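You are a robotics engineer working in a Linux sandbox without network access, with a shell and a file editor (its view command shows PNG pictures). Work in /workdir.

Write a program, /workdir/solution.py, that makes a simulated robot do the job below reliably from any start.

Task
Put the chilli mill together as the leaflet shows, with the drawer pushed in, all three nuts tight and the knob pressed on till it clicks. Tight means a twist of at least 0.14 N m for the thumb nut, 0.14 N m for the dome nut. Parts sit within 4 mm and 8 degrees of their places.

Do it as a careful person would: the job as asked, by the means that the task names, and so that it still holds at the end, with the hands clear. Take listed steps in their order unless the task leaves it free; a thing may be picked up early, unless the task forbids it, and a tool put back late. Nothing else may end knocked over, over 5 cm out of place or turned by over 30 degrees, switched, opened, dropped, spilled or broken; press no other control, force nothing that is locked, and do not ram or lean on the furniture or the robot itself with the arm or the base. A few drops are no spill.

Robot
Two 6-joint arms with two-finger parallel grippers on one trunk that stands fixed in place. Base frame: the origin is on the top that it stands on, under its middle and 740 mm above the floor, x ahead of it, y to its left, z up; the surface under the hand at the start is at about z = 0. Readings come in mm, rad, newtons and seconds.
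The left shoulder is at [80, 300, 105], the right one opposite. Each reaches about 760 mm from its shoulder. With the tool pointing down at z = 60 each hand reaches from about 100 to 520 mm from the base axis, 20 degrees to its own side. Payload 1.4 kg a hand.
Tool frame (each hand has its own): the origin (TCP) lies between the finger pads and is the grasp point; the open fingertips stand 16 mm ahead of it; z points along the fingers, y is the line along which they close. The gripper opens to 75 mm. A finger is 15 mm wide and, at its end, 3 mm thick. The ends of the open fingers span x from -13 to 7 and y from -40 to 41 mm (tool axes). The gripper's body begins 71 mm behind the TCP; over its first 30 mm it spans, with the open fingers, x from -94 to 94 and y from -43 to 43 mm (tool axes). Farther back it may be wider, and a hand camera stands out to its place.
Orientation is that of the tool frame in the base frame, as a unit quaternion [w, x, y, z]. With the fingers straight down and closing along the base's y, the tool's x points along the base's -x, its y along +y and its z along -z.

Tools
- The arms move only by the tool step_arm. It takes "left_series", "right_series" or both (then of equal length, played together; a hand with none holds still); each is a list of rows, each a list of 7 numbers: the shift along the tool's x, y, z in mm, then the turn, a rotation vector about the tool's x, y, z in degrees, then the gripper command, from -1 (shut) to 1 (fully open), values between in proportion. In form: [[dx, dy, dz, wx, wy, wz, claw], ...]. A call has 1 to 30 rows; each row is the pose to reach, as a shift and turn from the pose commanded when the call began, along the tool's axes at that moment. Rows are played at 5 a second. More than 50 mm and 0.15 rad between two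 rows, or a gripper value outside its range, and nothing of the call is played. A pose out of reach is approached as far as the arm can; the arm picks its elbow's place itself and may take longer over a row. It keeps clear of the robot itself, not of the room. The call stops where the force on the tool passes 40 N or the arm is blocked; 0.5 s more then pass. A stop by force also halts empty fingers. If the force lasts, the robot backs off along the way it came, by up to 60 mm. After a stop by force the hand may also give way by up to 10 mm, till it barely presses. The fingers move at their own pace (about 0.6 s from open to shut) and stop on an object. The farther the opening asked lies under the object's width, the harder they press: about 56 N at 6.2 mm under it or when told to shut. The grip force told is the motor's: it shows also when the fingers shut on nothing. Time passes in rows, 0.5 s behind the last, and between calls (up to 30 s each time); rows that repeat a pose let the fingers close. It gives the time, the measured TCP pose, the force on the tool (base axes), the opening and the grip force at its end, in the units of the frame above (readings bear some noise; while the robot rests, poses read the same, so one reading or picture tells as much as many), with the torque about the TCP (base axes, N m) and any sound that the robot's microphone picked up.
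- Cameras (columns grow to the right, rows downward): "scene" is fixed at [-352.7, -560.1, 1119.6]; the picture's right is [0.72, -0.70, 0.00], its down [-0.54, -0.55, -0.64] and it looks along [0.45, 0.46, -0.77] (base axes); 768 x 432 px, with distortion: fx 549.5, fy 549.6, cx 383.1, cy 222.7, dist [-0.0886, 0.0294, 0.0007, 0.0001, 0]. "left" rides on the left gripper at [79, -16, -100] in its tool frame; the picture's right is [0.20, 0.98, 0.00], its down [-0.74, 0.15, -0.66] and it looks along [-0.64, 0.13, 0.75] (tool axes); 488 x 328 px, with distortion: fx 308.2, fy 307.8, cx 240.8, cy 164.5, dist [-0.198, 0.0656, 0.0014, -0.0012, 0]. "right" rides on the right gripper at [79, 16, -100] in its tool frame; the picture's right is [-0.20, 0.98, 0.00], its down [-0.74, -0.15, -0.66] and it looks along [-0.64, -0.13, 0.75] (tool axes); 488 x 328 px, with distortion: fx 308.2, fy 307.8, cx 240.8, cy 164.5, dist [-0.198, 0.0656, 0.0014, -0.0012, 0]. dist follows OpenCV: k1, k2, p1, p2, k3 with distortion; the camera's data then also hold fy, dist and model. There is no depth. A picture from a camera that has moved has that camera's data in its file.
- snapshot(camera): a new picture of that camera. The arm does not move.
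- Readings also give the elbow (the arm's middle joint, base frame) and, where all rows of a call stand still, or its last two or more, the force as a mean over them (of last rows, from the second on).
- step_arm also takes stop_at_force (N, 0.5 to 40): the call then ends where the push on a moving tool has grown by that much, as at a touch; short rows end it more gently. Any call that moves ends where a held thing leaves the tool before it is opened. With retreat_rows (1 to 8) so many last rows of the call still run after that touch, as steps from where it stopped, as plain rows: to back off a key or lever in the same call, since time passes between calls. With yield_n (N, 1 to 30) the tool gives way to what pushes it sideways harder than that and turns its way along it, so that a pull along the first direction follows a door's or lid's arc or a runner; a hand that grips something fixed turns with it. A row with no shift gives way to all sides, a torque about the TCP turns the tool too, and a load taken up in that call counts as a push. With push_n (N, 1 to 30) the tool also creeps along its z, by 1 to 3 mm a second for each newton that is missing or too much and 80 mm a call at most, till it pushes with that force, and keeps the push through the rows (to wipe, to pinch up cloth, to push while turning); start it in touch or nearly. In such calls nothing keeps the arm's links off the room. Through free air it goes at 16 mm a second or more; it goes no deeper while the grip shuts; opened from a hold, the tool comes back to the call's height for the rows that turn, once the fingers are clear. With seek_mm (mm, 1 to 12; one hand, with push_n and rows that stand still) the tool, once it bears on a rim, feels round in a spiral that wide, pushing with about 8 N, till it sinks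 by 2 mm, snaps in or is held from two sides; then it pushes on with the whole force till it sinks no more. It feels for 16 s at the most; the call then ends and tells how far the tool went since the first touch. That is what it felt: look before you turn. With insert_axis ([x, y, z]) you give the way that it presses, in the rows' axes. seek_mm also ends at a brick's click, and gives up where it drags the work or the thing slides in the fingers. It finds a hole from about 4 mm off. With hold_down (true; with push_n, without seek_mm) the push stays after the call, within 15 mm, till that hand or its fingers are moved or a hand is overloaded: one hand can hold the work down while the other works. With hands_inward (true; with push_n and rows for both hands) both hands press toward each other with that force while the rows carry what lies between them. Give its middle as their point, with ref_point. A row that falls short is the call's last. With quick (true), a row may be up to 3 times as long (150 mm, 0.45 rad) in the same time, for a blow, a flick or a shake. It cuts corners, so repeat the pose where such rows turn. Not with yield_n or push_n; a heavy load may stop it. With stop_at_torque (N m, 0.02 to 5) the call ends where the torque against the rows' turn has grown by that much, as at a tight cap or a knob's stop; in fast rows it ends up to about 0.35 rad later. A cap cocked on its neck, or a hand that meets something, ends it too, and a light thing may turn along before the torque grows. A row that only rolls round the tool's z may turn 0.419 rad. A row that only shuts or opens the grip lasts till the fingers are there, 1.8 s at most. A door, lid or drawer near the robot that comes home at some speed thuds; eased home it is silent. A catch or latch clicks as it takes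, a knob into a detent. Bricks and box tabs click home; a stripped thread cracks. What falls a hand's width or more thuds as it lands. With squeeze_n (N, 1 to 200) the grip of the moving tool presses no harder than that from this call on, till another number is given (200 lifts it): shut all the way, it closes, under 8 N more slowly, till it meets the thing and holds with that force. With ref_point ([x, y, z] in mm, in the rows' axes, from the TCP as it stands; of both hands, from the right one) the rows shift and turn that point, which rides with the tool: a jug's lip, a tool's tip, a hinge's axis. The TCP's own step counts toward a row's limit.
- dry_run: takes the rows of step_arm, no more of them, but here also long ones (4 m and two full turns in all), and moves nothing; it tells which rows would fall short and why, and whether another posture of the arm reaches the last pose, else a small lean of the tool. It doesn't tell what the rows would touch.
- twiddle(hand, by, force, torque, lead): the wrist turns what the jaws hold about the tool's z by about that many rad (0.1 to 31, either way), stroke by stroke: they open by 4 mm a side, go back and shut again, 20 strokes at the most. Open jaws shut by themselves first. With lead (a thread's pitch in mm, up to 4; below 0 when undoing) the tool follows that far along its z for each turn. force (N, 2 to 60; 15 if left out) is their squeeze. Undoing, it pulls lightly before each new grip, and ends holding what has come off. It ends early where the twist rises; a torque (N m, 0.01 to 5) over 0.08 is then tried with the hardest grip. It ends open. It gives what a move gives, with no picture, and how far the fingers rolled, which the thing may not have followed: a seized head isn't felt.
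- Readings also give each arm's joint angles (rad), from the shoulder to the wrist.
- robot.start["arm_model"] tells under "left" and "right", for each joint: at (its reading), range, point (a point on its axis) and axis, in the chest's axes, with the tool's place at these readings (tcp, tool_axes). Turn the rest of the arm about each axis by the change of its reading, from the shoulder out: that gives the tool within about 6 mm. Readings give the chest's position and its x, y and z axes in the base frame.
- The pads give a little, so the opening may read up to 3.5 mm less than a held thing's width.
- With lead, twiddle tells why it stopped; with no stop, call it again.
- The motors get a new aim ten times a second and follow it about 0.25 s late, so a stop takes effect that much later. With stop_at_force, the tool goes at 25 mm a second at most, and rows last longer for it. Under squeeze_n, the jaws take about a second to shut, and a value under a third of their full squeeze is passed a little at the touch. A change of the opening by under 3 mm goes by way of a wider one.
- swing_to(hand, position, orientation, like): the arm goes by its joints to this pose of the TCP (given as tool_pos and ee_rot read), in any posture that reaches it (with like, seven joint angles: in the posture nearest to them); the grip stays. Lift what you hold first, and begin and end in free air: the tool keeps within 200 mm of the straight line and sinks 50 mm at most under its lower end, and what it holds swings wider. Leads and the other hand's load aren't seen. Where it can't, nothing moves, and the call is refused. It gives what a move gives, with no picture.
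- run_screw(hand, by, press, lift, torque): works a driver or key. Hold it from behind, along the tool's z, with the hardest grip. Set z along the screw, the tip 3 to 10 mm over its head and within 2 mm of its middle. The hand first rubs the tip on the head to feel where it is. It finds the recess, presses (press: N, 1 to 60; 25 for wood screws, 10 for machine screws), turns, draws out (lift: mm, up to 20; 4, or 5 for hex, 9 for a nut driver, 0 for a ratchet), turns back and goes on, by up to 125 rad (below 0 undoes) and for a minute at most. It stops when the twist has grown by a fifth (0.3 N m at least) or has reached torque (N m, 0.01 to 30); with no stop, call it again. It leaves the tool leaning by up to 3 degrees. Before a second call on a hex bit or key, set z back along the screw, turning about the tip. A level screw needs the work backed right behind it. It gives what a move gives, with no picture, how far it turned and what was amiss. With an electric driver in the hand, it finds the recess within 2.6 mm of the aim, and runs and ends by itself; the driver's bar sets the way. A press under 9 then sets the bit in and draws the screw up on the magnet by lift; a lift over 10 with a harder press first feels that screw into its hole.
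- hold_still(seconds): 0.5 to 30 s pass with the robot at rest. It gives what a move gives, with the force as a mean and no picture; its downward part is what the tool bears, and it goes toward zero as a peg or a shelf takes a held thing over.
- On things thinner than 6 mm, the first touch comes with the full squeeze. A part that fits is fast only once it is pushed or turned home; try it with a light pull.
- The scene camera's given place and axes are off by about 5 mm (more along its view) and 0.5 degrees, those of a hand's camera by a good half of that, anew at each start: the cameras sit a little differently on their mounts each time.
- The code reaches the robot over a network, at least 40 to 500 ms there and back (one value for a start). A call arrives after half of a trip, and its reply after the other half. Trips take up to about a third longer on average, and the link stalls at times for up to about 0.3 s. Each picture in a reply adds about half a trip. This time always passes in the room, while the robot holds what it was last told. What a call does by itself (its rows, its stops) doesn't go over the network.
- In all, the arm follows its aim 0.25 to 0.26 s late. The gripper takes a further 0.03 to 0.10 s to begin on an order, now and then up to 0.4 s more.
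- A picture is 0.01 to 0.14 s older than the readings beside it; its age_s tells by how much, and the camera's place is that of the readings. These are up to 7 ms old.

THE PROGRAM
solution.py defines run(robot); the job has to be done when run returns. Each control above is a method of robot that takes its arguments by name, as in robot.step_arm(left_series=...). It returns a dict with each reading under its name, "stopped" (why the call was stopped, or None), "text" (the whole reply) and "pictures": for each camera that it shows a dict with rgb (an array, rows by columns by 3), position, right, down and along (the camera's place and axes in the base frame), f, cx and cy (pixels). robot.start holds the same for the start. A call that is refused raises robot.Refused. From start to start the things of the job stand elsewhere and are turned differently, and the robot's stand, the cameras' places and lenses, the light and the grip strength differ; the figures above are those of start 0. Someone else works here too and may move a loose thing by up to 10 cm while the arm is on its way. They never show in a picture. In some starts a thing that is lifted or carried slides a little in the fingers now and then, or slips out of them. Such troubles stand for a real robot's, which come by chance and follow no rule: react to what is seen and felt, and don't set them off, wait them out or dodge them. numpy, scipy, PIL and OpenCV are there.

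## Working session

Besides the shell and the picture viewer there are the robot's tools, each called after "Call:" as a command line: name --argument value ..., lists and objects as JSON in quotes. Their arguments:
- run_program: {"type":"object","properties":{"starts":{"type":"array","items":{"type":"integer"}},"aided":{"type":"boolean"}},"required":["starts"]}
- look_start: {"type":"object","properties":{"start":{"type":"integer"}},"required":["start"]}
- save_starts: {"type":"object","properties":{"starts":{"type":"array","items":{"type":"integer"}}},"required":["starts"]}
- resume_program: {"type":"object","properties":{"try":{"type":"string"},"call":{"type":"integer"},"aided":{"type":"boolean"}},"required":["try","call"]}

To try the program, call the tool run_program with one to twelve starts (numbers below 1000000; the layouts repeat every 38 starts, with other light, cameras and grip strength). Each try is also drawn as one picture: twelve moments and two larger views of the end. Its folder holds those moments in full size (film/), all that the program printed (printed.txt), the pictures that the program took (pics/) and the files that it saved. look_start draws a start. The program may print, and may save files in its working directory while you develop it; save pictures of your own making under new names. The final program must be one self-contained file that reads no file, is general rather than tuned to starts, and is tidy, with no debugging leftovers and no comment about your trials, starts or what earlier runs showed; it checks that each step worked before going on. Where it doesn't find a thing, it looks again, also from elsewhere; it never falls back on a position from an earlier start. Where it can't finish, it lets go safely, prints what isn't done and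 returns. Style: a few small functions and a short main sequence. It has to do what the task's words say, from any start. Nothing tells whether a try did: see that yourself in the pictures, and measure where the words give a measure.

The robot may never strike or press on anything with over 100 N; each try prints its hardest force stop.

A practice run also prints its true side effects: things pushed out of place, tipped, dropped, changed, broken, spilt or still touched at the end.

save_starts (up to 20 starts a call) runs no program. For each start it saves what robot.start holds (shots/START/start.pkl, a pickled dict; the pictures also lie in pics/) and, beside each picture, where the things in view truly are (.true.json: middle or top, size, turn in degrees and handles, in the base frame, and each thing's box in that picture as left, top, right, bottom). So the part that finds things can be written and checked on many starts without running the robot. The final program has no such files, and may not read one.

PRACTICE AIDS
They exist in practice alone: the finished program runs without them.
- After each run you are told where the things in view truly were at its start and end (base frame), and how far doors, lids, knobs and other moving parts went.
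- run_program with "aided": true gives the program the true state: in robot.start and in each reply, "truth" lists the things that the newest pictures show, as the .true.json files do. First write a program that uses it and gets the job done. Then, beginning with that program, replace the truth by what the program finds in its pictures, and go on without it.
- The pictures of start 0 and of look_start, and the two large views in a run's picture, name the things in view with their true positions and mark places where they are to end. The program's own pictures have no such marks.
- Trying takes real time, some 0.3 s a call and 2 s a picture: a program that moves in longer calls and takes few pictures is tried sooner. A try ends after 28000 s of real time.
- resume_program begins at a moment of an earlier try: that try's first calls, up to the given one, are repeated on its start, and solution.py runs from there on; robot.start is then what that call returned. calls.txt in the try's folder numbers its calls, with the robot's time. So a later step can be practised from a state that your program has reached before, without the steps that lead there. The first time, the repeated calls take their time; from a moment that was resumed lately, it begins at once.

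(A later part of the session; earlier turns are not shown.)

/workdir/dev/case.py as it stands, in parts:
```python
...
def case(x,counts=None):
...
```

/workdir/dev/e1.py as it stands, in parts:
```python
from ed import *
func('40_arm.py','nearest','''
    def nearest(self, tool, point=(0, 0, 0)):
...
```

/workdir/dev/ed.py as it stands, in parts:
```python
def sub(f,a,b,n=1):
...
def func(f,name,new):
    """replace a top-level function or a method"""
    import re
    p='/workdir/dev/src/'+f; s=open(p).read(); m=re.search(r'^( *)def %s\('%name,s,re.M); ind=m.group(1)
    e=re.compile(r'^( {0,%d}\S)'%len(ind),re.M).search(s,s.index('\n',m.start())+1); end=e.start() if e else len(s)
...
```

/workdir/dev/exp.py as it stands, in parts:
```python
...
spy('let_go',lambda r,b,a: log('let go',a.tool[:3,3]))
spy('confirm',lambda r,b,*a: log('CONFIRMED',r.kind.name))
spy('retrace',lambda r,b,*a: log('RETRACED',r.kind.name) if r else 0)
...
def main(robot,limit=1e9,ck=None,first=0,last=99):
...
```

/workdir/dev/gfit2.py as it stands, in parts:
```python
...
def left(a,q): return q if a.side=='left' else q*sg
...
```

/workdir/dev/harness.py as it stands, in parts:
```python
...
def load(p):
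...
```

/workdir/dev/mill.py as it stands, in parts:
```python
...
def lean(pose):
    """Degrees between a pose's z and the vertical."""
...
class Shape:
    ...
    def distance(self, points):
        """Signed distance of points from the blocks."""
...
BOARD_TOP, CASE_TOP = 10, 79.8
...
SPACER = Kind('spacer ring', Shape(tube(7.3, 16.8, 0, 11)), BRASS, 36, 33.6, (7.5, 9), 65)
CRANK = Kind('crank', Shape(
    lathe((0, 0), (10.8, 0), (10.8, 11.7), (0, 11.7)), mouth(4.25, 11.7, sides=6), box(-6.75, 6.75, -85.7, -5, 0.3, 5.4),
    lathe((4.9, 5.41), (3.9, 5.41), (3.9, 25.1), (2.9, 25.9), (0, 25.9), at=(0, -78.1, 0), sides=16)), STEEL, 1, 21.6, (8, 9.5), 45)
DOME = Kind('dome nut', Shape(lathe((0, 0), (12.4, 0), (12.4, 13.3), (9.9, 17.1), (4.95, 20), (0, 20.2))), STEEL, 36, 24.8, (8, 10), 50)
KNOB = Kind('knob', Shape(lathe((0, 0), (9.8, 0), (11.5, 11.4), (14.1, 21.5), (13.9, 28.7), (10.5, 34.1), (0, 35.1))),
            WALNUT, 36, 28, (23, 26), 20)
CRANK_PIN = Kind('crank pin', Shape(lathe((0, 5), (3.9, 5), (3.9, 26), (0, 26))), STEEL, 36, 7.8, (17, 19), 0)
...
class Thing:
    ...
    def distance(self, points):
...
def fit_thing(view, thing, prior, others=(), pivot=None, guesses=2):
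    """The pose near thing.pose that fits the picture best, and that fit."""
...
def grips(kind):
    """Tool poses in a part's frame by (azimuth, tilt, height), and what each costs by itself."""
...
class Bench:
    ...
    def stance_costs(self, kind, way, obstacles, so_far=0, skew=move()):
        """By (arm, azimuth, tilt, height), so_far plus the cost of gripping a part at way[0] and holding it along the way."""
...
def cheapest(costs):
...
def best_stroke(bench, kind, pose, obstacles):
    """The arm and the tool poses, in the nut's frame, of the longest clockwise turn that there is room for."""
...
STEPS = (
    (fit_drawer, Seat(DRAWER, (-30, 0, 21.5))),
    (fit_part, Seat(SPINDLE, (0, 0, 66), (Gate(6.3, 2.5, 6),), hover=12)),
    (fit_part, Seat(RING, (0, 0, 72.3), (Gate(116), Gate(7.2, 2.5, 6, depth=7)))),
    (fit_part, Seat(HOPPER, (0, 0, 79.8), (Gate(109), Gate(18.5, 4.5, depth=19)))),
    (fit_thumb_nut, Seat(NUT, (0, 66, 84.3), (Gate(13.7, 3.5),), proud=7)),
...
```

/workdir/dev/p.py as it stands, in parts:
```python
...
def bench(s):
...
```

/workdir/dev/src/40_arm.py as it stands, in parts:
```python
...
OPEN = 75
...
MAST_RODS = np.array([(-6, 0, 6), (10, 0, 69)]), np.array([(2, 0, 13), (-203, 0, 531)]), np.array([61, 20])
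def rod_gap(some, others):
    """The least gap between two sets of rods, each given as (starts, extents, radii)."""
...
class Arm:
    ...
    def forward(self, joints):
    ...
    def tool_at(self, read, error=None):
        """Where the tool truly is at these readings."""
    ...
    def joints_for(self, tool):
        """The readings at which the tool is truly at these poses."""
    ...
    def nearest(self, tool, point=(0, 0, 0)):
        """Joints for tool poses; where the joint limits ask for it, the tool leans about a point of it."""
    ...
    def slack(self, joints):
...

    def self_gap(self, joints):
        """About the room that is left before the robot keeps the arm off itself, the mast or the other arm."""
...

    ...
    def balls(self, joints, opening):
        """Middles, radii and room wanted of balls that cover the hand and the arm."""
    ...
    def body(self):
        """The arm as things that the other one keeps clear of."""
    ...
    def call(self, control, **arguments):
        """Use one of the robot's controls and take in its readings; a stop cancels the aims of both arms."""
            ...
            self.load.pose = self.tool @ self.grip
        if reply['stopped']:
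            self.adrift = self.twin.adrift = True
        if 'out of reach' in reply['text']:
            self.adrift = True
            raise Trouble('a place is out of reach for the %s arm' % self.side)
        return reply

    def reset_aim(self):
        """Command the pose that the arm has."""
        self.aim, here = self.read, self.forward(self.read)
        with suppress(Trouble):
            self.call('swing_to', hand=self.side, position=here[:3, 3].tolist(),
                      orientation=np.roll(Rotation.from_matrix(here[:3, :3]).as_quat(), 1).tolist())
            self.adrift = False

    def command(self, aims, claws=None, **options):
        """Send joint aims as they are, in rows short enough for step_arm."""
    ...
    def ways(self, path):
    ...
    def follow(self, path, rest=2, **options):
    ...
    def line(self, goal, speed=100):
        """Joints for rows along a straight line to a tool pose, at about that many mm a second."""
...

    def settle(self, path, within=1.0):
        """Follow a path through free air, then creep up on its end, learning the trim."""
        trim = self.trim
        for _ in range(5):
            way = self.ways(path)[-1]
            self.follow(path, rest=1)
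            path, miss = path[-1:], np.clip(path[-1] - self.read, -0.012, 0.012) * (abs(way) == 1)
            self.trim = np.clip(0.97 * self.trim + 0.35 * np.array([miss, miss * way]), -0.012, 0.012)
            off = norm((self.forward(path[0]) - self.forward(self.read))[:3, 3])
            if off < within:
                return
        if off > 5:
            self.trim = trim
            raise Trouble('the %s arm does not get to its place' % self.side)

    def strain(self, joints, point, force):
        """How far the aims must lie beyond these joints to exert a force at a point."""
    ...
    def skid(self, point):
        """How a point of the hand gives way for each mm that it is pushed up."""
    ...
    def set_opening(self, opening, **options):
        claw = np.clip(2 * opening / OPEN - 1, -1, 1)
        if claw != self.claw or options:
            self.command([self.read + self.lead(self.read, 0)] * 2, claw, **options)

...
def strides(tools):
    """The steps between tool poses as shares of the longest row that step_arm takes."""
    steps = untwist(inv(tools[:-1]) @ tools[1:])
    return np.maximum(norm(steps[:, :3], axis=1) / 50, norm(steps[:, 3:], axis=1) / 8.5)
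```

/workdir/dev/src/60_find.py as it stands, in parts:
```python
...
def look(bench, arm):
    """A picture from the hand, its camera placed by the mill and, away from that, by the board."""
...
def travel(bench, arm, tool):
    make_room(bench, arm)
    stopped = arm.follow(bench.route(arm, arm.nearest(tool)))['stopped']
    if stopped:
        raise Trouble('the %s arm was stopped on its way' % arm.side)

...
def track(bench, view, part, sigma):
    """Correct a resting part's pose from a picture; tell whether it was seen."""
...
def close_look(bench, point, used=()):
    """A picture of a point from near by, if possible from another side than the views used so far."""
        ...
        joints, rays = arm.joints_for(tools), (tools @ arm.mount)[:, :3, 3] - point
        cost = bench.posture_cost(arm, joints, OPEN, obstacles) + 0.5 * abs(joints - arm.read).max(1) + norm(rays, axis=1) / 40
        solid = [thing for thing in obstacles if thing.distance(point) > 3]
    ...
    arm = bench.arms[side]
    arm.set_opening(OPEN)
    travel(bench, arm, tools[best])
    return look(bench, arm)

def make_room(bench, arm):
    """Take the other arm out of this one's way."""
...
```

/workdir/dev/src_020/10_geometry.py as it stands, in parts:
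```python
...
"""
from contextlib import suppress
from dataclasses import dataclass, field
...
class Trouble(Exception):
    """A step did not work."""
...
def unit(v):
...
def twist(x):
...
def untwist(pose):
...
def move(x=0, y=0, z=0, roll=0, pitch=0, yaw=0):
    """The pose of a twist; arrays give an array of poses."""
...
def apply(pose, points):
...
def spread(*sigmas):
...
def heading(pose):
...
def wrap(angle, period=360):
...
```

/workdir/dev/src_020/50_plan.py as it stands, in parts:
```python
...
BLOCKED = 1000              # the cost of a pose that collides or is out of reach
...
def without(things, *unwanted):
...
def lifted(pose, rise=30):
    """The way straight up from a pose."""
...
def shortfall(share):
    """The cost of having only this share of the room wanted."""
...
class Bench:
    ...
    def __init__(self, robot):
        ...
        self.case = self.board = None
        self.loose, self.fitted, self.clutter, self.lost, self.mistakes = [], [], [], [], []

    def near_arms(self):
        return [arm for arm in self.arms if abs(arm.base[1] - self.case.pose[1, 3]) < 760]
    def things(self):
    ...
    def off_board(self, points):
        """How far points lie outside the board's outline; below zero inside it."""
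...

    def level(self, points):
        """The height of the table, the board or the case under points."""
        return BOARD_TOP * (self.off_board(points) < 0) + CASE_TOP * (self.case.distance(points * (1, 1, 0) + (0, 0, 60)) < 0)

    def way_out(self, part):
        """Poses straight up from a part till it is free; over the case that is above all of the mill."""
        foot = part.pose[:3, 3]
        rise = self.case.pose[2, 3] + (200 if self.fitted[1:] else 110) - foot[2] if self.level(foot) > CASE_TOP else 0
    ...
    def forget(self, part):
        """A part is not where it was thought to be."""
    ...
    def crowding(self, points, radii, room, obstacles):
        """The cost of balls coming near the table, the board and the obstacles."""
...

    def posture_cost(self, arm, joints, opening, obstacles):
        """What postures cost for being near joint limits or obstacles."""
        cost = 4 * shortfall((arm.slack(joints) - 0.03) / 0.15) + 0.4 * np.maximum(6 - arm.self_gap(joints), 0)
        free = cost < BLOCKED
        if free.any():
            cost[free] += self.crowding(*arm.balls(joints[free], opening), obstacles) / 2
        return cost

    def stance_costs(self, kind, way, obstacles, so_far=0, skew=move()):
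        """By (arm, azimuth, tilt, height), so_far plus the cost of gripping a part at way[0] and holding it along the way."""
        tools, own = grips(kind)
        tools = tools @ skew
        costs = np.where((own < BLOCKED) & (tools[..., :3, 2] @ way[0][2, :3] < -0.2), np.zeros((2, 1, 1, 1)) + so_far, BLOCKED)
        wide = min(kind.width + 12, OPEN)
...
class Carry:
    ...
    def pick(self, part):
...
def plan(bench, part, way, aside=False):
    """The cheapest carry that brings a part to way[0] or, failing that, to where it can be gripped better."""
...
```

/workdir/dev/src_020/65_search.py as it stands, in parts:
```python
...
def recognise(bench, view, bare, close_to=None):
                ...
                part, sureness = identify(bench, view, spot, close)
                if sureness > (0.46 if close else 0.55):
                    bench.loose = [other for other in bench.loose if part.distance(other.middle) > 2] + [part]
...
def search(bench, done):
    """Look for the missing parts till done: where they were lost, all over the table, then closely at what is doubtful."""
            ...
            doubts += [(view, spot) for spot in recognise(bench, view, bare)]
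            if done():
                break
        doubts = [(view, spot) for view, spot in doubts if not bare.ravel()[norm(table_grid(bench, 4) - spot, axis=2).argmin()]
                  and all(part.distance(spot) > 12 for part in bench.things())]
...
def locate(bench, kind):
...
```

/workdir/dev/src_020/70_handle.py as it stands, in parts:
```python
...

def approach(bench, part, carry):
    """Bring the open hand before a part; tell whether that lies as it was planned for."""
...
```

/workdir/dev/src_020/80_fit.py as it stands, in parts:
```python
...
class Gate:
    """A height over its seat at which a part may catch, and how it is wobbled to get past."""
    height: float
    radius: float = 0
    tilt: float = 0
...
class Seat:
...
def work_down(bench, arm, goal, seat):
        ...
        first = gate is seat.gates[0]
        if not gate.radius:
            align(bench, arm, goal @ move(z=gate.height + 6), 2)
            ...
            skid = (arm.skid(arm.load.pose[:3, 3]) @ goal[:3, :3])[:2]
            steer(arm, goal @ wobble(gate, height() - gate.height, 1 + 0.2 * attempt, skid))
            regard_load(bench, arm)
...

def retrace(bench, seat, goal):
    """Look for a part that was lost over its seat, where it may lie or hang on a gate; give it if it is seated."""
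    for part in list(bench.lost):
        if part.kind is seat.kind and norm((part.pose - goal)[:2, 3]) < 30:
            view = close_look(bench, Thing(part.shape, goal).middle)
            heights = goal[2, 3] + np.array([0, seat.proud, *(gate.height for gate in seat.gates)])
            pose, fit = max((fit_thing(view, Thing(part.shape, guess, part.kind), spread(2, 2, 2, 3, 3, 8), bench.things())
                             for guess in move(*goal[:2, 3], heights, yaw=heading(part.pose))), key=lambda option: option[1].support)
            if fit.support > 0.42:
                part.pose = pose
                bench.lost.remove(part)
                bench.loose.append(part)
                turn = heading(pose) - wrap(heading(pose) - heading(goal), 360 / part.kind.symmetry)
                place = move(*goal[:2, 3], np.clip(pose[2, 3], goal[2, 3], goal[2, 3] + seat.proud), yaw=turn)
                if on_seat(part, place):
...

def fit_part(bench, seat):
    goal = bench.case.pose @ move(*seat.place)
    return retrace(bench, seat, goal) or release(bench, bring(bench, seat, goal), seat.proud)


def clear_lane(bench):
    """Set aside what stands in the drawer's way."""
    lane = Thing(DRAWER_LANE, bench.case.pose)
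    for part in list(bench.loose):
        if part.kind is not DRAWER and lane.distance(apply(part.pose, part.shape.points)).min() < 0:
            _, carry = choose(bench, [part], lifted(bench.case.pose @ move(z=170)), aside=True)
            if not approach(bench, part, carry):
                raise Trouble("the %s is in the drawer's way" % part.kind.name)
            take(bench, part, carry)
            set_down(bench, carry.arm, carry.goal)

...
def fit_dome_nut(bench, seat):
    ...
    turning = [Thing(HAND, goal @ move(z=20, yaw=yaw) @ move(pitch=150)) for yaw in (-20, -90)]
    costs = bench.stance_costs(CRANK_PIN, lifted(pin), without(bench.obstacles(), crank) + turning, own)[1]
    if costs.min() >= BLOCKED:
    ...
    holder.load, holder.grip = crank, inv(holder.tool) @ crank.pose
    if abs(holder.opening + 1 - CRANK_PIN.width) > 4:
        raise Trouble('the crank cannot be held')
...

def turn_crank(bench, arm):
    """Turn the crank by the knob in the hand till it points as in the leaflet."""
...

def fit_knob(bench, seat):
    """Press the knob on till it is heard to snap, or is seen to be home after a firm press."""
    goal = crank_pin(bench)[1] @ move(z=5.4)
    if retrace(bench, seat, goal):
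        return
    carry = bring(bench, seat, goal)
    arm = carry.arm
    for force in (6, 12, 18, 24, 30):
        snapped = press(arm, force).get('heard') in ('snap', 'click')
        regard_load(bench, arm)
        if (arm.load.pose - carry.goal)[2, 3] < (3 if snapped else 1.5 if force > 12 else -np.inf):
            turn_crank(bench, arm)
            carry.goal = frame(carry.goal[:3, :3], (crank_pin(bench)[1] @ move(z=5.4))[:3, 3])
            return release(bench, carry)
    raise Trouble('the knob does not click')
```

```bash
cd /workdir/dev; cat > e2.py <<'EOF'
from ed import *
sub('10_geometry.py','from contextlib import suppress','import re\nfrom contextlib import suppress')
sub('40_arm.py','''        if reply['stopped']:
            self.adrift = self.twin.adrift = True
        if 'out of reach' in reply['text']:
            self.adrift = True
            raise Trouble('a place is out of reach for the %s arm' % self.side)
        return reply
''','''        for arm in (self, self.twin) if reply['stopped'] else ():
            arm.aim, arm.adrift = arm.read, True
        return reply
''')
func('40_arm.py','reset_aim','''
    def reset_aim(self):
        """Command the pose that the arm has."""
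        joints, here = self.read, self.forward(self.read)
        with suppress(Trouble):
            self.call('swing_to', hand=self.side, position=here[:3, 3].tolist(),
                      orientation=np.roll(Rotation.from_matrix(here[:3, :3]).as_quat(), 1).tolist())
            self.aim, self.adrift = joints, False
''')
func('40_arm.py','command','''
    def play(self, rows, **options):
        """One call of step_arm with rows of six joints and the claw; give its reply and the rows that are left."""
        aims = np.r_[[self.aim], rows[:30, :6]]
        tools, played = self.forward(aims), len(aims) - 1
        series = np.c_[untwist(inv(tools[0]) @ tools[1:]), rows[:30, 6]]
        reply = self.call('step_arm', **{self.side + '_series': series.tolist()}, **options)
        self.claw = rows[played - 1, 6]
        if reply['stopped']:
            return reply, rows[:0]
        self.aim = aims[played]
        barred = re.search(r'out of reach.*row (\\d+):.*short by ([\\d.]+)', reply['text'])
        if barred:
            played, short = int(barred[1]), float(barred[2])
            share = min(short / (norm((tools[played] - tools[played - 1])[:3, 3]) + 1e-6), 1)
            self.aim, self.adrift = aims[played] + share * (aims[played - 1] - aims[played]), True
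            if short > 30:
                raise Trouble('a place is out of reach for the %s arm' % self.side)
        return reply, rows[played:]

    def command(self, aims, claws=None, **options):
        """Send joint aims in rows short enough for step_arm, going on past a few that the robot bars."""
        rows = np.c_[np.clip(aims, self.limits[0] + 0.003, self.limits[1] - 0.003),
                     np.broadcast_to(self.claw if claws is None else claws, len(aims))]
        for _ in range(8):
            if self.adrift:
                self.reset_aim()
            legs = np.linspace(np.r_[[self.aim], rows[:-1, :6]], rows[:, :6], 9, axis=1)
            counts = [int(strides(self.forward(leg)).sum() * (0.39 if 'quick' in options else 1.15)) + 1 for leg in legs]
            reply, rows = self.play(np.concatenate([np.linspace([*leg[0], row[6]], row, count + 1)[1:]
                                                    for leg, row, count in zip(legs, rows, counts)]), **options)
            if not len(rows):
                return reply
        raise Trouble('a way is out of reach for the %s arm' % self.side)
''')
sub('40_arm.py','if claw != self.claw or options:','if claw != self.claw or self.adrift or options:')
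func('40_arm.py','settle','''
    def settle(self, path, within=1.0):
        """Follow a path through free air, then creep up on its end, learning the trim."""
        trim = self.trim
        for _ in range(6):
            way = self.ways(path)[-1]
            leaning = 'leant on' in self.follow(path, rest=1)['text']
            path, miss = path[-1:], np.clip(path[-1] - self.read, -0.012, 0.012) * (abs(way) == 1)
            self.trim = np.clip(0.97 * self.trim + 0.35 * np.array([miss, miss * way]), -0.012, 0.012)
            off = norm((self.forward(path[0]) - self.forward(self.read))[:3, 3])
            if off < within or leaning:
                break
        if off > 5 or leaning:
            self.trim = trim
            raise Trouble('the %s arm does not get to its place' % self.side)
''')
func('40_arm.py','self_gap','''
    def self_gap(self, joints, others):
        """About the room that is left before the robot keeps the arm off itself, the mast or the other arm."""
        rods, other = self.rods(joints), self.twin.rods(others)
        trunk, hand, limb = ([rods[0][..., k, :], rods[1][..., k, :], rods[2][k]] for k in (slice(3), slice(5, None), slice(3, None)))
        return np.minimum(rod_gap(hand, trunk), rod_gap(limb, [np.concatenate(both) for both in zip(other, MAST_RODS)]))
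''')
func('50_plan.py','posture_cost','''
    def posture_cost(self, arm, joints, opening, obstacles):
        """What postures cost for being near joint limits, a straight elbow, the robot itself or obstacles."""
        cost = 4 * shortfall((arm.slack(joints) - 0.03) / 0.15) + 25 * np.maximum(0.9 - joints[:, 2], 0) ** 2
        free = cost < BLOCKED
        if free.any():
            gaps = arm.self_gap(joints[free], arm.twin.read if arm.twin.load else arm.twin.parked)
            cost[free] += 9 * shortfall((gaps[:, None] + 4) / 26) + self.crowding(*arm.balls(joints[free], opening), obstacles) / 2
        return cost
''')
func('50_plan.py','route','''
    def path_cost(self, arm, path):
        """What joint rows cost for coming near anything with the arm or its load."""
        points, radii, room = arm.balls(path, arm.opening)
        if arm.load:
            carried = arm.load.shape.points[::len(arm.load.shape.points) // 60]
            points = np.concatenate([points, apply(arm.tool_at(path) @ arm.grip, carried)], 1)
            radii, room = np.r_[radii, [0] * len(carried)], np.r_[room, [4] * len(carried)]
        costs = self.crowding(points, radii, room + 16, without(self.obstacles() + arm.twin.body(), arm.load))
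        costs[:min(np.argmin(costs >= BLOCKED), 4)] /= 20      # the way out of a tight place
        return 3 * costs.sum() + (np.clip(18 - arm.self_gap(path, arm.twin.read), 0, 50) ** 2).sum() / 15

    def route(self, arm, goal):
        """Joint rows from here to the goal, raised and swung in or out as far as what lies between asks."""
        ends = arm.tool_at(np.array([arm.read, goal]))
        x, y, _ = unit((arm.base - ends[:, :3, 3]) * (1, 1, 0)).T[:, None] * np.array([[0], [70], [-60], [-120]])
        heights = np.array([70, 120, 170, 220, 270, 330, 400])[:, None, None]
        options = [[arm.read, goal]]
        for (rise, fall), *swung in arm.nearest(move(x, y, np.maximum(heights - ends[:, 2, 3], 0)) @ ends):
            options += [[arm.read, rise, *vias, fall, goal] for vias in ([], *swung[:2])]
            options += [[arm.read, *vias, goal] for vias in swung[1:]]
        best, least = None, np.inf
        for path in sorted((arm.through(np.array(vias)) for vias in options), key=len):
            if 0.3 * len(path) < least and (cost := 0.3 * len(path) + self.path_cost(arm, path)) < least:
                best, least = path, cost
        if least >= 3 * BLOCKED:
            raise Trouble('there is no free way for the %s arm' % arm.side)
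        return best[(len(best) - 1) % 2::2]
''')
sub('40_arm.py','''    def settle(self''','''    def through(self, vias):
        """Joints by way of these ones, in steps of under half a row."""
        lengths = strides(self.forward(np.linspace(vias[:-1], vias[1:], 5))).sum(0)
        return np.concatenate([np.linspace(start, end, int(2.4 * length) + 2)[1:]
                               for start, end, length in zip(vias, vias[1:], lengths) if length > 0.05] or [vias[-1:]])

    def settle(self''')
sub('40_arm.py','norm(steps[:, :3], axis=1) / 50, norm(steps[:, 3:], axis=1) / 8.5','norm(steps[..., :3], axis=-1) / 50, norm(steps[..., 3:], axis=-1) / 8.5')
func('50_plan.py','level','''
    def level(self, points):
        """The height of the table, the board, the case or its empty pocket under points."""
        on_case = self.case.distance(points * (1, 1, 0) + (0, 0, 60)) < 0
        pocket = (abs(points - self.case.pose[:3, 3])[..., :2].max(-1) < 18) & (len(self.fitted) < 2)
        return BOARD_TOP * (self.off_board(points) < 0) + CASE_TOP * on_case - 7.5 * pocket
''')
func('60_find.py','travel','''
def go(bench, arm, joints):
    make_room(bench, arm)
    if arm.follow(bench.route(arm, joints))['stopped'] or norm((arm.tool - arm.tool_at(joints))[:3, 3]) > 35:
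        raise Trouble('the %s arm was stopped on its way' % arm.side)


def travel(bench, arm, tool):
    go(bench, arm, arm.nearest(tool))
''')
sub('65_search.py','''            make_room(bench, arm)
            arm.set_opening(OPEN)
            arm.follow(bench.route(arm, joints), rest=1)
''','''            arm.set_opening(OPEN)
            go(bench, arm, joints)
''')
sub('65_search.py','if sureness > (0.46 if close else 0.55):','if sureness > (max(0.46 - 0.03 * bench.vain_searches, 0.38) if close else 0.55):')
sub('65_search.py','''        if done():
            return [spot for _, spot in doubts]
    return []''','''        bench.vain_searches = 0 if done() else bench.vain_searches + 1
        if done():
            return [spot for _, spot in doubts]
    return []''')
sub('50_plan.py','''self.mistakes = [], [], [], [], []
''','''self.mistakes = [], [], [], [], []
        self.vain_searches = 0
''')
func('70_handle.py','approach','''
def best_opening(bench, part, carry):
    """What the pick of a carry costs with the opening that suits it best, and that opening."""
    joints, obstacles = carry.arm.joints_for(carry.pick(part))[None], without(bench.obstacles(), part)
    return min((bench.posture_cost(carry.arm, joints, opening, obstacles)[0] - opening / 20, opening)
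               for opening in np.minimum(part.kind.width + np.array([26, 20, 16, 12]), OPEN))


def approach(bench, part, carry):
    """Bring the open hand before a part; tell whether that lies as it was planned for."""
    arm, expected = carry.arm, part.pose
    planned, opening = best_opening(bench, part, carry)
    arm.set_opening(opening)
    part.failed.append((carry, 6, 25))
    travel(bench, arm, move(z=12) @ carry.pick(part) @ move(z=-38))
    if not track(bench, look(bench, arm), part, 5):
        bench.forget(part)
        return False
    change, (cost, opening) = untwist(inv(expected) @ part.pose), best_opening(bench, part, carry)
    if norm(change[:3]) > 12 or norm(change[3:]) > 15:
        part.failed.clear()
    elif cost > planned + 5:
        part.failed.pop()
    else:
        arm.set_opening(opening)
        return True
    return False
''')
func('70_handle.py','take','''
def grasp(bench, part, carry):
    arm = carry.arm
    for _ in range(3):
        arm.settle(arm.line(carry.pick(part), 70), 1.5)
        track(bench, look(bench, arm), part, 2)
        off = untwist(inv(carry.pick(part)) @ arm.tool)
        if norm(off[:3]) < 2.2:
            break
    arm.set_opening(0, squeeze_n=200)
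    arm.load, arm.grip = part, inv(carry.tool @ twist(off * (1, 0, 1, 0, 1, 0)))


def take(bench, part, carry):
    grasp(bench, part, carry)
    lift(bench, carry.arm)
    check_grip(bench, carry)
''')
# gates
sub('80_fit.py','''    """A height over its seat at which a part may catch, and how it is wobbled to get past."""
    height: float
''','''    """A height over its seat at which a part may catch, and the way in which it is worked past that."""
    height: float
    way: object = None
''')
func('80_fit.py','wobble','''
def wobble(gate, above, attempt, skid):
    """Poses over the seat that come down on a gate and circle there, low side first, making up for the skid."""
    fall = np.arange(above, 2, -3)[1:]
    row = np.arange(-len(fall), 30)
    angle = row * np.pi / (5 if gate.tilt else 3)
    vigour = np.interp(row, (2, 6, 20, 28), (0, 0.6, 1, 0)) * (1 + 0.2 * attempt)
    tilt = gate.tilt * np.interp(row, (2, 5, 18, 27), (0, 1, 1, 0))
    x, y = np.outer(skid, np.interp(row, (0, 4, 22, 29), (0, -3, -3.5, 0))) + gate.radius * vigour * [np.cos(angle), np.sin(angle)]
    z = np.r_[fall, np.interp(range(30), (0, 4, 22, 29), (1, -3.5, -4, -gate.depth - 3))]
    return move(x, y, gate.height + z, -tilt * np.sin(angle), tilt * np.cos(angle), gate.turn * vigour * np.sin(row * np.pi / 7))


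def corner_first(gate, above, attempt, skid):
    """Poses that dip one corner of a square into its pocket, drag it into the pocket's corner and set the square straight."""
    corner = np.where(skid < 0, -1, 1) * ((1, 1), (-1, -1), (1, 1), (1, -1), (-1, 1), (1, 1))[attempt]
    row = np.arange(30)
    pitch, roll = np.outer(corner * (1, -1), np.interp(row, (0, 2, 18, 24), (0, 1, 1, 0))) * gate.tilt
    x, y = (np.outer(corner, np.interp(row, (0, 2, 7, 17, 24, 29), (0, -1, -1, 2, 1.2, 0))) * gate.radius
            + np.outer(skid, np.interp(row, (6, 10, 24, 29), (0, -2, -3, 0))))
    z = np.interp(row, (0, 2, 7, 17, 24, 29), (above, 4, -2, -4.5, -7, -gate.depth - 3))
    return move(x, y, gate.height + z, roll, pitch, gate.turn * np.interp(row, (9, 12, 22, 27), (0, 1, 1, 0)) * np.sin(row * np.pi / 4))
''')
sub('80_fit.py','if not gate.radius:','if not gate.way:')
sub('80_fit.py','goal @ wobble(gate, height() - gate.height, 1 + 0.2 * attempt, skid)','goal @ gate.way(gate, height() - gate.height, attempt, skid)')
import re
p='src/90_main.py'; s=open(p).read()
s=re.sub(r'Gate\(([\d.]+), ',r'Gate(\1, wobble, ',s).replace('Gate(7.2, wobble, 2.5, 6, depth=7)','Gate(7.2, corner_first, 2.5, 5, 4, depth=7)'); open(p,'w').write(s)
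func('80_fit.py','retrace','''
def retrace(bench, seat, goal):
    """Look for a part that was lost over its seat, where it may lie or hang on a gate."""
    for part in list(bench.lost):
        if part.kind is seat.kind and norm((part.pose - goal)[:2, 3]) < 30:
            view = close_look(bench, Thing(part.shape, goal).middle)
            heights = goal[2, 3] + np.array([0, seat.proud, *(gate.height for gate in seat.gates)])
            pose, fit = max((fit_thing(view, Thing(part.shape, guess, part.kind), spread(2, 2, 2, 3, 3, 8), bench.things())
                             for guess in move(*goal[:2, 3], heights, yaw=heading(part.pose))), key=lambda option: option[1].support)
            if fit.support > 0.42:
                part.pose = pose
                bench.lost.remove(part)
                bench.loose.append(part)
''')
func('80_fit.py','fit_part','''
def fit_part(bench, seat):
    """Put a part on its seat, unless a mishap has left it there."""
    goal = bench.case.pose @ move(*seat.place)
    retrace(bench, seat, goal)
    for part in locate(bench, seat.kind):
        turn = heading(part.pose) - wrap(heading(part.pose) - heading(goal), 360 / part.kind.symmetry)
        place = move(*goal[:2, 3], np.clip(part.pose[2, 3], goal[2, 3], goal[2, 3] + seat.proud), yaw=turn)
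        if on_seat(part, place):
            return confirm(bench, part, place)
    carry = bring(bench, seat, goal)
    part = carry.arm.load
    let_go(bench, carry.arm)
    return confirm(bench, part, carry.goal @ move(z=seat.proud), [look(bench, carry.arm)])
''')
func('80_fit.py','release','')
func('80_fit.py','turn_crank','''
def press_home(bench, arm, goal):
    """Press the knob on till it is heard to snap, or is seen to be home after a firm press."""
    for force in (6, 12, 18, 24, 30):
        snapped = press(arm, force).get('heard') in ('snap', 'click')
        regard_load(bench, arm)
        if (arm.load.pose - goal)[2, 3] < (3 if snapped else 1.5 if force > 12 else -np.inf):
            return
    raise Trouble('the knob does not click')


def turn_crank(bench, arm):
    """Turn the crank by the knob in the hand till it points as in the leaflet."""
    crank, axis = crank_pin(bench)[0], bench.case.pose
    for _ in range(6):
        x, y = (inv(axis) @ arm.load.pose)[:2, 3]
        angle = np.degrees(np.arctan2(x, -y))
        crank.pose = axis @ move(z=(crank.pose - axis)[2, 3], yaw=angle)
        if abs(angle) < 0.8:
            return
        arc = axis @ move(yaw=-np.linspace(0, angle, int(abs(angle) / 1.5) + 3)) @ inv(axis) @ arm.load.pose
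        arm.settle(arm.nearest(move(*(arc - arm.load.pose)[:, :3, 3].T) @ arm.tool, arm.grip[:3, 3]))
        regard_load(bench, arm)
''')
func('80_fit.py','fit_knob','''
def fit_knob(bench, seat):
    """Put the knob on its pin, or grip it there if a mishap has left it so; press it on and set the crank."""
    goal = crank_pin(bench)[1] @ move(z=5.4)
    retrace(bench, seat, goal)
    knob = locate(bench, KNOB)[0]
    if norm((knob.pose - goal)[:3, 3]) < 12:
        _, carry = choose(bench, [knob], lifted(goal))
        if not approach(bench, knob, carry):
            raise Trouble('the knob is not on its pin')
        grasp(bench, knob, carry)
    else:
        carry = bring(bench, seat, goal)
    arm, knob = carry.arm, carry.arm.load
    try:
        press_home(bench, arm, goal)
        turn_crank(bench, arm)
    finally:
        let_go(bench, arm)
    confirm(bench, knob, bench.case.pose @ move(*seat.place, yaw=heading(knob.pose)), [look(bench, arm)])
''')
EOF
cp -r src src_021; python e2.py; sed -i "s/^spy('release'.*$//; s/^spy('retrace'.*$//; s/spy('confirm',lambda r,b,\*a: log('CONFIRMED',r.kind.name))/spy('confirm',lambda r,b,*a: log('CONFIRMED',r.kind.name,tru()))/" exp.py; python build.py; python lint.py; head -16 src/90_main.py; export OPENBLAS_NUM_THREADS=1; (time python p.py $(seq 0 18) > /tmp/p1.txt 2>&1) & (python p.py $(seq 19 37) > /tmp/p2.txt 2>&1); wait; cat /tmp/p1.txt /tmp/p2.txt
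```

```text
undefined set()
unused ['run', 'run']
1970 lines; longest 152
# ---------------------------------------------------------------- the job

STEPS = (
    (fit_drawer, Seat(DRAWER, (-30, 0, 21.5))),
    (fit_part, Seat(SPINDLE, (0, 0, 66), (Gate(6.3, wobble, 2.5, 6),), hover=12)),
    (fit_part, Seat(RING, (0, 0, 72.3), (Gate(116), Gate(7.2, corner_first, 2.5, 5, 4, depth=7)))),
    (fit_part, Seat(HOPPER, (0, 0, 79.8), (Gate(109), Gate(18.5, wobble, 4.5, depth=19)))),
    (fit_thumb_nut, Seat(NUT, (0, 66, 84.3), (Gate(13.7, wobble, 3.5),), proud=7)),
    (fit_thumb_nut, Seat(NUT, (0, -66, 84.3), (Gate(13.7, wobble, 3.5),), proud=7)),
    (fit_part, Seat(LID, (0, 0, 132.4), (Gate(55.5, wobble, 2, depth=18), Gate(33, wobble, 3, depth=20), Gate(5.5, wobble, 3, 2, depth=5)))),
    (fit_part, Seat(SPACER, (0, 0, 153.3), (Gate(34.6, wobble, 2, depth=18), Gate(12.3, wobble, 3, depth=13)))),
    (fit_part, Seat(CRANK, (0, 0, 164.3), (Gate(23.6, wobble, 3, depth=10), Gate(11.1, wobble, 2.5, 2, 12, 11)))),
    (fit_dome_nut, Seat(DOME, (0, 0, 177), (Gate(10.9, wobble, 3.5),), proud=6)),
    (fit_knob, Seat(KNOB, (0, -78.1, 169.7), (Gate(20.5, wobble, 3.5, depth=12),))),
)

0 4s dra l5/15s0>0 l0/15 | - | -
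1 4s - | bur l6/30
2 5s dra l5/15s0>0 l0/15 | cra l3/37
3 7s bur l10/7s0>0 l2/37
4 12s spa l6/14s0>0 l0/22 | cra l11/37s0>0 l0/30
5 4s - | cra l6/37 | dom l5/37
6 8s cra r6/0s0>0 l0/30
7 4s dra l3/7
8 5s cra l3/22 | dom r5/45
9 4s bur r5/45
10 5s dra l5/15s0>0 l0/15 | bur r4/45
11 10s thu r20/37s36>0 l1/37
12 4s dra l5/15s0>0 l0/15 | -
13 12s bur r3/45 | cra r6/7s0>0 l0/30 | dom r10/15s12>0 l0/30
14 8s cra r5/7s0>0 l0/30
15 8s dra l5/15s0>0 l0/15 | bur l7/15s0>0 l2/37
16 10s bur l3/45 | dom r11/7s12>0 r0/30
17 8s dra l5/15s0>0 l0/15 | bur l3/45 | cra r5/7s0>0 r0/30 | kno r6/74
18 10s bur r7/0s0>0 r2/37 | cra r5/7s0>0 r0/30
19 5s dom r4/30
20 10s bur l8/45s0>0 l2/37 | cra l5/0s0>0 l0/30
21 9s dra l5/15s0>0 l0/15 | bur r4/45 | - | cra l5/7s0>0 l0/30
22 10s thu r18/82s0>90 r1/52 | cra l6/22s0>0 l0/30 | -
23 4s bur r5/37
24 8s thu l5/74 | dom r7/30s0>0 l0/30
25 8s cra r5/0s0>0 r0/30
26 4s bur l4/37
27 4s dra l8/37s0>0 l3/7 | -
28 6s dra l5/15s0>0 l0/15 | bur l11/15s12>0 l2/37 | cra r9/45s0>0 l3/30
29 5s dra l5/15s0>0 l0/15
30 7s dra l5/7s0>0 l0/15 | cra r6/15s0>0 r0/30
31 20s dra l5/15s0>0 l0/15 | thu r12/22s12>0 l0/22 | cra r5/7s0>0 r0/30 | dom r23/97s0>90 r1/52
32 7s cra r12/22s0>0 r0/30
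33 5s dra l5/15s0>0 l0/15 | bur l3/45
34 5s dra l5/15s0>0 l0/15 | bur l5/37
35 11s thu r5/0s0>0 l0/22 | kno l5/67
36 6s dra l5/7s0>0 l0/15 | bur r9/30
37 10s dra l6/15s0>0 l1/7 | bur l7/7s0>0 l2/37 | cra r6/37s0>0 l1/37
real	2m12.492s
user	2m10.754s
sys	0m0.533s
```

```bash
cd /workdir/dev; cat > t2.py <<'EOF'
from p import *
np.set_printoptions(precision=2,suppress=True,linewidth=150)
seen=set()
for s in range(38):
    b=bench(s); key=tuple(b.case.pose[:2,3].round(-1))
    if key in seen: continue
    seen.add(key); b.loose=[]; out=[]
    for f,seat in STEPS[:10]:
        G=b.case.pose@move(*seat.place); b.fitted.append(Thing(seat.kind.shape,G,seat.kind))
        if seat.kind is NUT:
            a,t=best_stroke(b,NUT,G,without(b.obstacles(),b.fitted[-1])); out.append('%s%d/%d'%(a.side[0],len(t),180-lean(t[0])))
    (crank, pin), (tools, own), holder = crank_pin(b), grips(CRANK_PIN), b.arms[1]
    turning = [Thing(HAND, G @ move(z=20, yaw=yaw) @ move(pitch=150)) for yaw in (-20, -90)]
    costs = b.stance_costs(CRANK_PIN, lifted(pin), without(b.obstacles(), crank) + turning, own)[1]
    i=cheapest(costs); tool=tools[i]; out.append('hold %.1f az %d tilt %d'%(costs.min(),AZIMUTHS[i[0]],TILTS[i[1]]))
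    if costs.min()<BLOCKED:
        holder.read=holder.joints_for(pin@tool); holder.load=crank; out.append(str(holder.read))
        try: a,t=best_stroke(b,DOME,G,without(b.obstacles(),b.fitted[-1])); out.append('%s%d/%d'%(a.side[0],len(t),180-lean(t[0])))
        except Trouble as e: out.append(str(e))
    else:
        for z in (0,-3):
          for tilt in (75,82,90,97,105):
            best=None
            for az in range(0,360,5):
                T=pin@move(z=18,yaw=az)@move(pitch=180-tilt)@move(z=-PAD+z)
                q=holder.joints_for(T)
                if best is None or q[2]+holder.slack(q)[[0,1,3,4,5]].min().clip(max=0)>best[0]: best=(q[2]+holder.slack(q)[[0,1,3,4,5]].min().clip(max=0),az,q,holder.slack(q))
            print(z,tilt,best)
    print(s,key,' | '.join(out))
print(holder.lengths,holder.offset,holder.shoulder,holder.base,holder.limits)
EOF
python t2.py
```

```text
0 (np.float64(320.0), np.float64(10.0)) l8/30 | r8/30 | hold 1.0 az 70 tilt 52 | [ 0.53 -1.85  1.74  0.89 -0.53 -0.47] | l6/60
1 (np.float64(270.0), np.float64(10.0)) l8/30 | r8/30 | hold 1.0 az 80 tilt 52 | [ 0.58 -1.95  1.8   0.99 -0.62 -0.58] | l6/60
4 (np.float64(320.0), np.float64(110.0)) l7/30 | r8/37 | hold 1.0 az 70 tilt 52 | [ 0.81 -1.63  1.58  0.75 -0.33 -0.26] | l5/60
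5 (np.float64(320.0), np.float64(-40.0)) l8/30 | r8/30 | hold 1.0 az 70 tilt 52 | [ 0.34 -1.91  1.76  1.02 -0.66 -0.64] | l6/52
6 (np.float64(320.0), np.float64(60.0)) l8/30 | r8/30 | hold 1.0 az 70 tilt 52 | [ 0.68 -1.75  1.68  0.8  -0.42 -0.35] | l6/60
12 (np.float64(320.0), np.float64(-90.0)) l8/30 | r8/30 | hold 1.0 az 70 tilt 52 | [ 0.12 -1.91  1.74  1.21 -0.79 -0.88] | l6/52
27 (np.float64(320.0), np.float64(410.0)) l9/7 | l7/30 | hold 3.2 az 70 tilt 75 | [ 1.18 -0.82  0.82  0.26 -0.04 -0.01] | l4/37
0 75 (np.float64(0.0), 0, array([ 1.44, -0.34,  0.  ,  1.45,  1.28,  1.1 ]), array([ 1.36,  0.83, -0.25,  0.32,  0.26,  0.96]))
0 82 (np.float64(0.0), 0, array([ 1.45, -0.31,  0.  ,  1.17,  1.39,  0.86]), array([ 1.35,  0.79, -0.25,  0.6 ,  0.15,  1.2 ]))
0 90 (np.float64(0.0), 0, array([ 1.46, -0.2 ,  0.  ,  0.2 ,  1.46, -0.  ]), array([ 1.34,  0.69, -0.25,  1.5 ,  0.07,  2.06]))
0 97 (np.float64(0.2558058350109634), 70, array([ 1.24, -0.32,  0.26, -0.06,  0.02, -0.  ]), array([1.56, 0.81, 0.01, 1.24, 1.52, 2.06]))
0 105 (np.float64(0.38096504080241633), 70, array([ 1.24, -0.31,  0.38, -0.33,  0.02, -0.  ]), array([1.56, 0.8 , 0.13, 0.97, 1.52, 2.06]))
-3 75 (np.float64(0.0), 0, array([ 1.44, -0.34,  0.  ,  1.46,  1.28,  1.11]), array([ 1.36,  0.83, -0.25,  0.31,  0.26,  0.95]))
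-3 82 (np.float64(0.0), 0, array([ 1.46, -0.31,  0.  ,  1.19,  1.39,  0.88]), array([ 1.35,  0.8 , -0.25,  0.58,  0.15,  1.18]))
-3 90 (np.float64(0.0), 0, array([ 1.47, -0.2 ,  0.  ,  0.2 ,  1.47, -0.  ]), array([ 1.34,  0.69, -0.25,  1.5 ,  0.07,  2.06]))
-3 97 (np.float64(0.3346238408203128), 70, array([ 1.24, -0.36,  0.33, -0.1 ,  0.02, -0.  ]), array([1.56, 0.85, 0.08, 1.2 , 1.52, 2.06]))
-3 105 (np.float64(0.4376540184850181), 70, array([ 1.24, -0.34,  0.44, -0.36,  0.02, -0.  ]), array([1.56, 0.83, 0.19, 0.94, 1.52, 2.06]))
28 (np.float64(320.0), np.float64(510.0)) l6/15 | l8/30 | hold 1000.0 az 0 tilt -172
37 (np.float64(320.0), np.float64(210.0)) l6/30 | r8/52 | hold 1.0 az 70 tilt 52 | [ 0.98 -1.33  1.26  0.74 -0.19 -0.15] | l5/45
[264.06 252.25  73.97] [ 44.05  -0.04 166.32] (np.float64(20.000999975001257), np.float64(105.1)) [  59.9 -300.1    0. ] (array([-2.8 , -3.11,  0.25, -1.3 , -1.54, -2.06]), array([2.8 , 0.49, 2.81, 1.78, 1.54, 2.06]))
```

```bash
cd /workdir/dev; cat > e3.py <<'EOF'
from ed import *
sub('50_plan.py','so_far=0, skew=move()):','so_far=0, skew=move(), dip=0.2):')
sub('50_plan.py','@ way[0][2, :3] < -0.2)','@ way[0][2, :3] < -dip)')
sub('80_fit.py','bench.stance_costs(CRANK_PIN, lifted(pin), without(bench.obstacles(), crank) + turning, own)[1]','bench.stance_costs(CRANK_PIN, [pin], without(bench.obstacles(), crank) + turning, own, dip=-0.3)[1]')
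sub('80_fit.py','if abs(holder.opening + 1 - CRANK_PIN.width) > 4:','if not 3 < holder.opening < 16:')
EOF
python e3.py; python build.py; sed -i 's/lifted(pin), without(b.obstacles(), crank) + turning, own)/[pin], without(b.obstacles(), crank) + turning, own, dip=-.3)/' t2.py; python t2.py; cat > t3.py <<'EOF'
from p import *
np.set_printoptions(precision=1,suppress=True,linewidth=150)
g=STEPS[2][1].gates[1]; print(untwist(corner_first(g,5,0,np.array([.7,.55])))[::3])
b=bench(4); a=b.arms[0]
for p in b.loose:
    if p.kind in (SPACER,CRANK,DOME):
        c=plan(b,p,way(b,[s for _,s in STEPS if s.kind is p.kind][0])); a=c.arm; a.twin.read=a.twin.parked
        for T in (move(z=12)@c.pick(p)@move(z=-38), c.goal@move(z=50)@c.tool):
            t=time.time(); r=b.route(a,a.nearest(T)); print(p.kind.name,len(r),'%.2fs'%(time.time()-t),a.self_gap(r,a.twin.read).round()); a.read=r[-1]
EOF
python t3.py
```

```text
0 (np.float64(320.0), np.float64(10.0)) l8/30 | r8/30 | hold 1.0 az 70 tilt 52 | [ 0.53 -1.85  1.74  0.89 -0.53 -0.47] | l6/60
1 (np.float64(270.0), np.float64(10.0)) l8/30 | r8/30 | hold 1.0 az 80 tilt 52 | [ 0.58 -1.95  1.8   0.99 -0.62 -0.58] | l6/60
4 (np.float64(320.0), np.float64(110.0)) l7/30 | r8/37 | hold 1.0 az 70 tilt 52 | [ 0.81 -1.63  1.58  0.75 -0.33 -0.26] | l5/60
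5 (np.float64(320.0), np.float64(-40.0)) l8/30 | r8/30 | hold 1.0 az 70 tilt 52 | [ 0.34 -1.91  1.76  1.02 -0.66 -0.64] | l6/52
6 (np.float64(320.0), np.float64(60.0)) l8/30 | r8/30 | hold 1.0 az 70 tilt 52 | [ 0.68 -1.75  1.68  0.8  -0.42 -0.35] | l6/60
12 (np.float64(320.0), np.float64(-90.0)) l8/30 | r8/30 | hold 1.0 az 70 tilt 52 | [ 0.12 -1.91  1.74  1.21 -0.79 -0.88] | l6/52
27 (np.float64(320.0), np.float64(410.0)) l9/7 | l7/30 | hold 2.3 az 70 tilt 75 | [ 1.18 -0.82  0.82  0.26 -0.04 -0.01] | l4/37
28 (np.float64(320.0), np.float64(510.0)) l6/15 | l8/30 | hold 8.2 az 70 tilt 105 | [ 1.24 -0.31  0.38 -0.33  0.02 -0.  ] | l4/45
37 (np.float64(320.0), np.float64(210.0)) l6/30 | r8/52 | hold 1.0 az 70 tilt 52 | [ 0.98 -1.33  1.26  0.74 -0.19 -0.15] | l5/45
[264.06 252.25  73.97] [ 44.05  -0.04 166.32] (np.float64(20.000999975001257), np.float64(105.1)) [  59.9 -300.1    0. ] (array([-2.8 , -3.11,  0.25, -1.3 , -1.54, -2.06]), array([2.8 , 0.49, 2.81, 1.78, 1.54, 2.06]))
[[ 0.   0.  12.2  0.   0.   0. ]
 [-2.5 -2.5 10.  -5.   5.   0. ]
 [-2.5 -2.5  6.4 -5.   5.   0. ]
 [-2.  -1.8  4.7 -5.   5.   0. ]
 [-0.2  0.1  4.  -5.   5.   0. ]
 [ 1.9  2.2  3.2 -5.   5.  -2.8]
 [ 2.9  3.3  2.3 -5.   5.   4. ]
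 [ 1.9  2.3  1.3 -2.5  2.5 -2.8]
 [ 0.9  1.3  0.2 -0.   0.  -0. ]
 [ 0.4  0.5 -1.6  0.   0.   0. ]]
spacer ring 7 0.30s [80. 69. 62. 43. 11. 16. 20.]
spacer ring 13 0.38s [ 18.  13.  20.  39.  59.  78.  98. 115. 127. 139. 146. 151. 157.]
crank 31 0.52s [134. 110. 118. 128. 138. 147. 151. 157. 162. 164. 167. 171. 176. 182. 176. 168. 161. 153. 146. 140. 134. 128. 123. 118. 112. 103.  90.  77.  57.
  32.  20.]
crank 28 0.50s [ 32.  34.  39.  72. 106. 141. 176. 204. 204. 201. 198. 196. 193. 192. 190. 188. 187. 185. 184. 182. 180. 178. 176. 174. 171. 167. 160. 152.]
dome nut 30 0.47s [176. 197. 213. 207. 201. 194. 188. 183. 177. 172. 167. 163. 159. 156. 153. 150. 149. 148. 147. 148. 149. 150. 152. 154. 131. 111.  95.  89.  61.
  40.]
dome nut 8 0.18s [ 58.  96. 127. 136. 141. 143. 142. 137.]
```

```bash
cd /workdir; cat > solution.py <<'EOF'
import sys; sys.path.insert(0,'/workdir/dev')
from exp import *
def run(robot): main(robot,limit=2400)
EOF
cp -r dev/src dev/src_022
```

```text
(no output)
```

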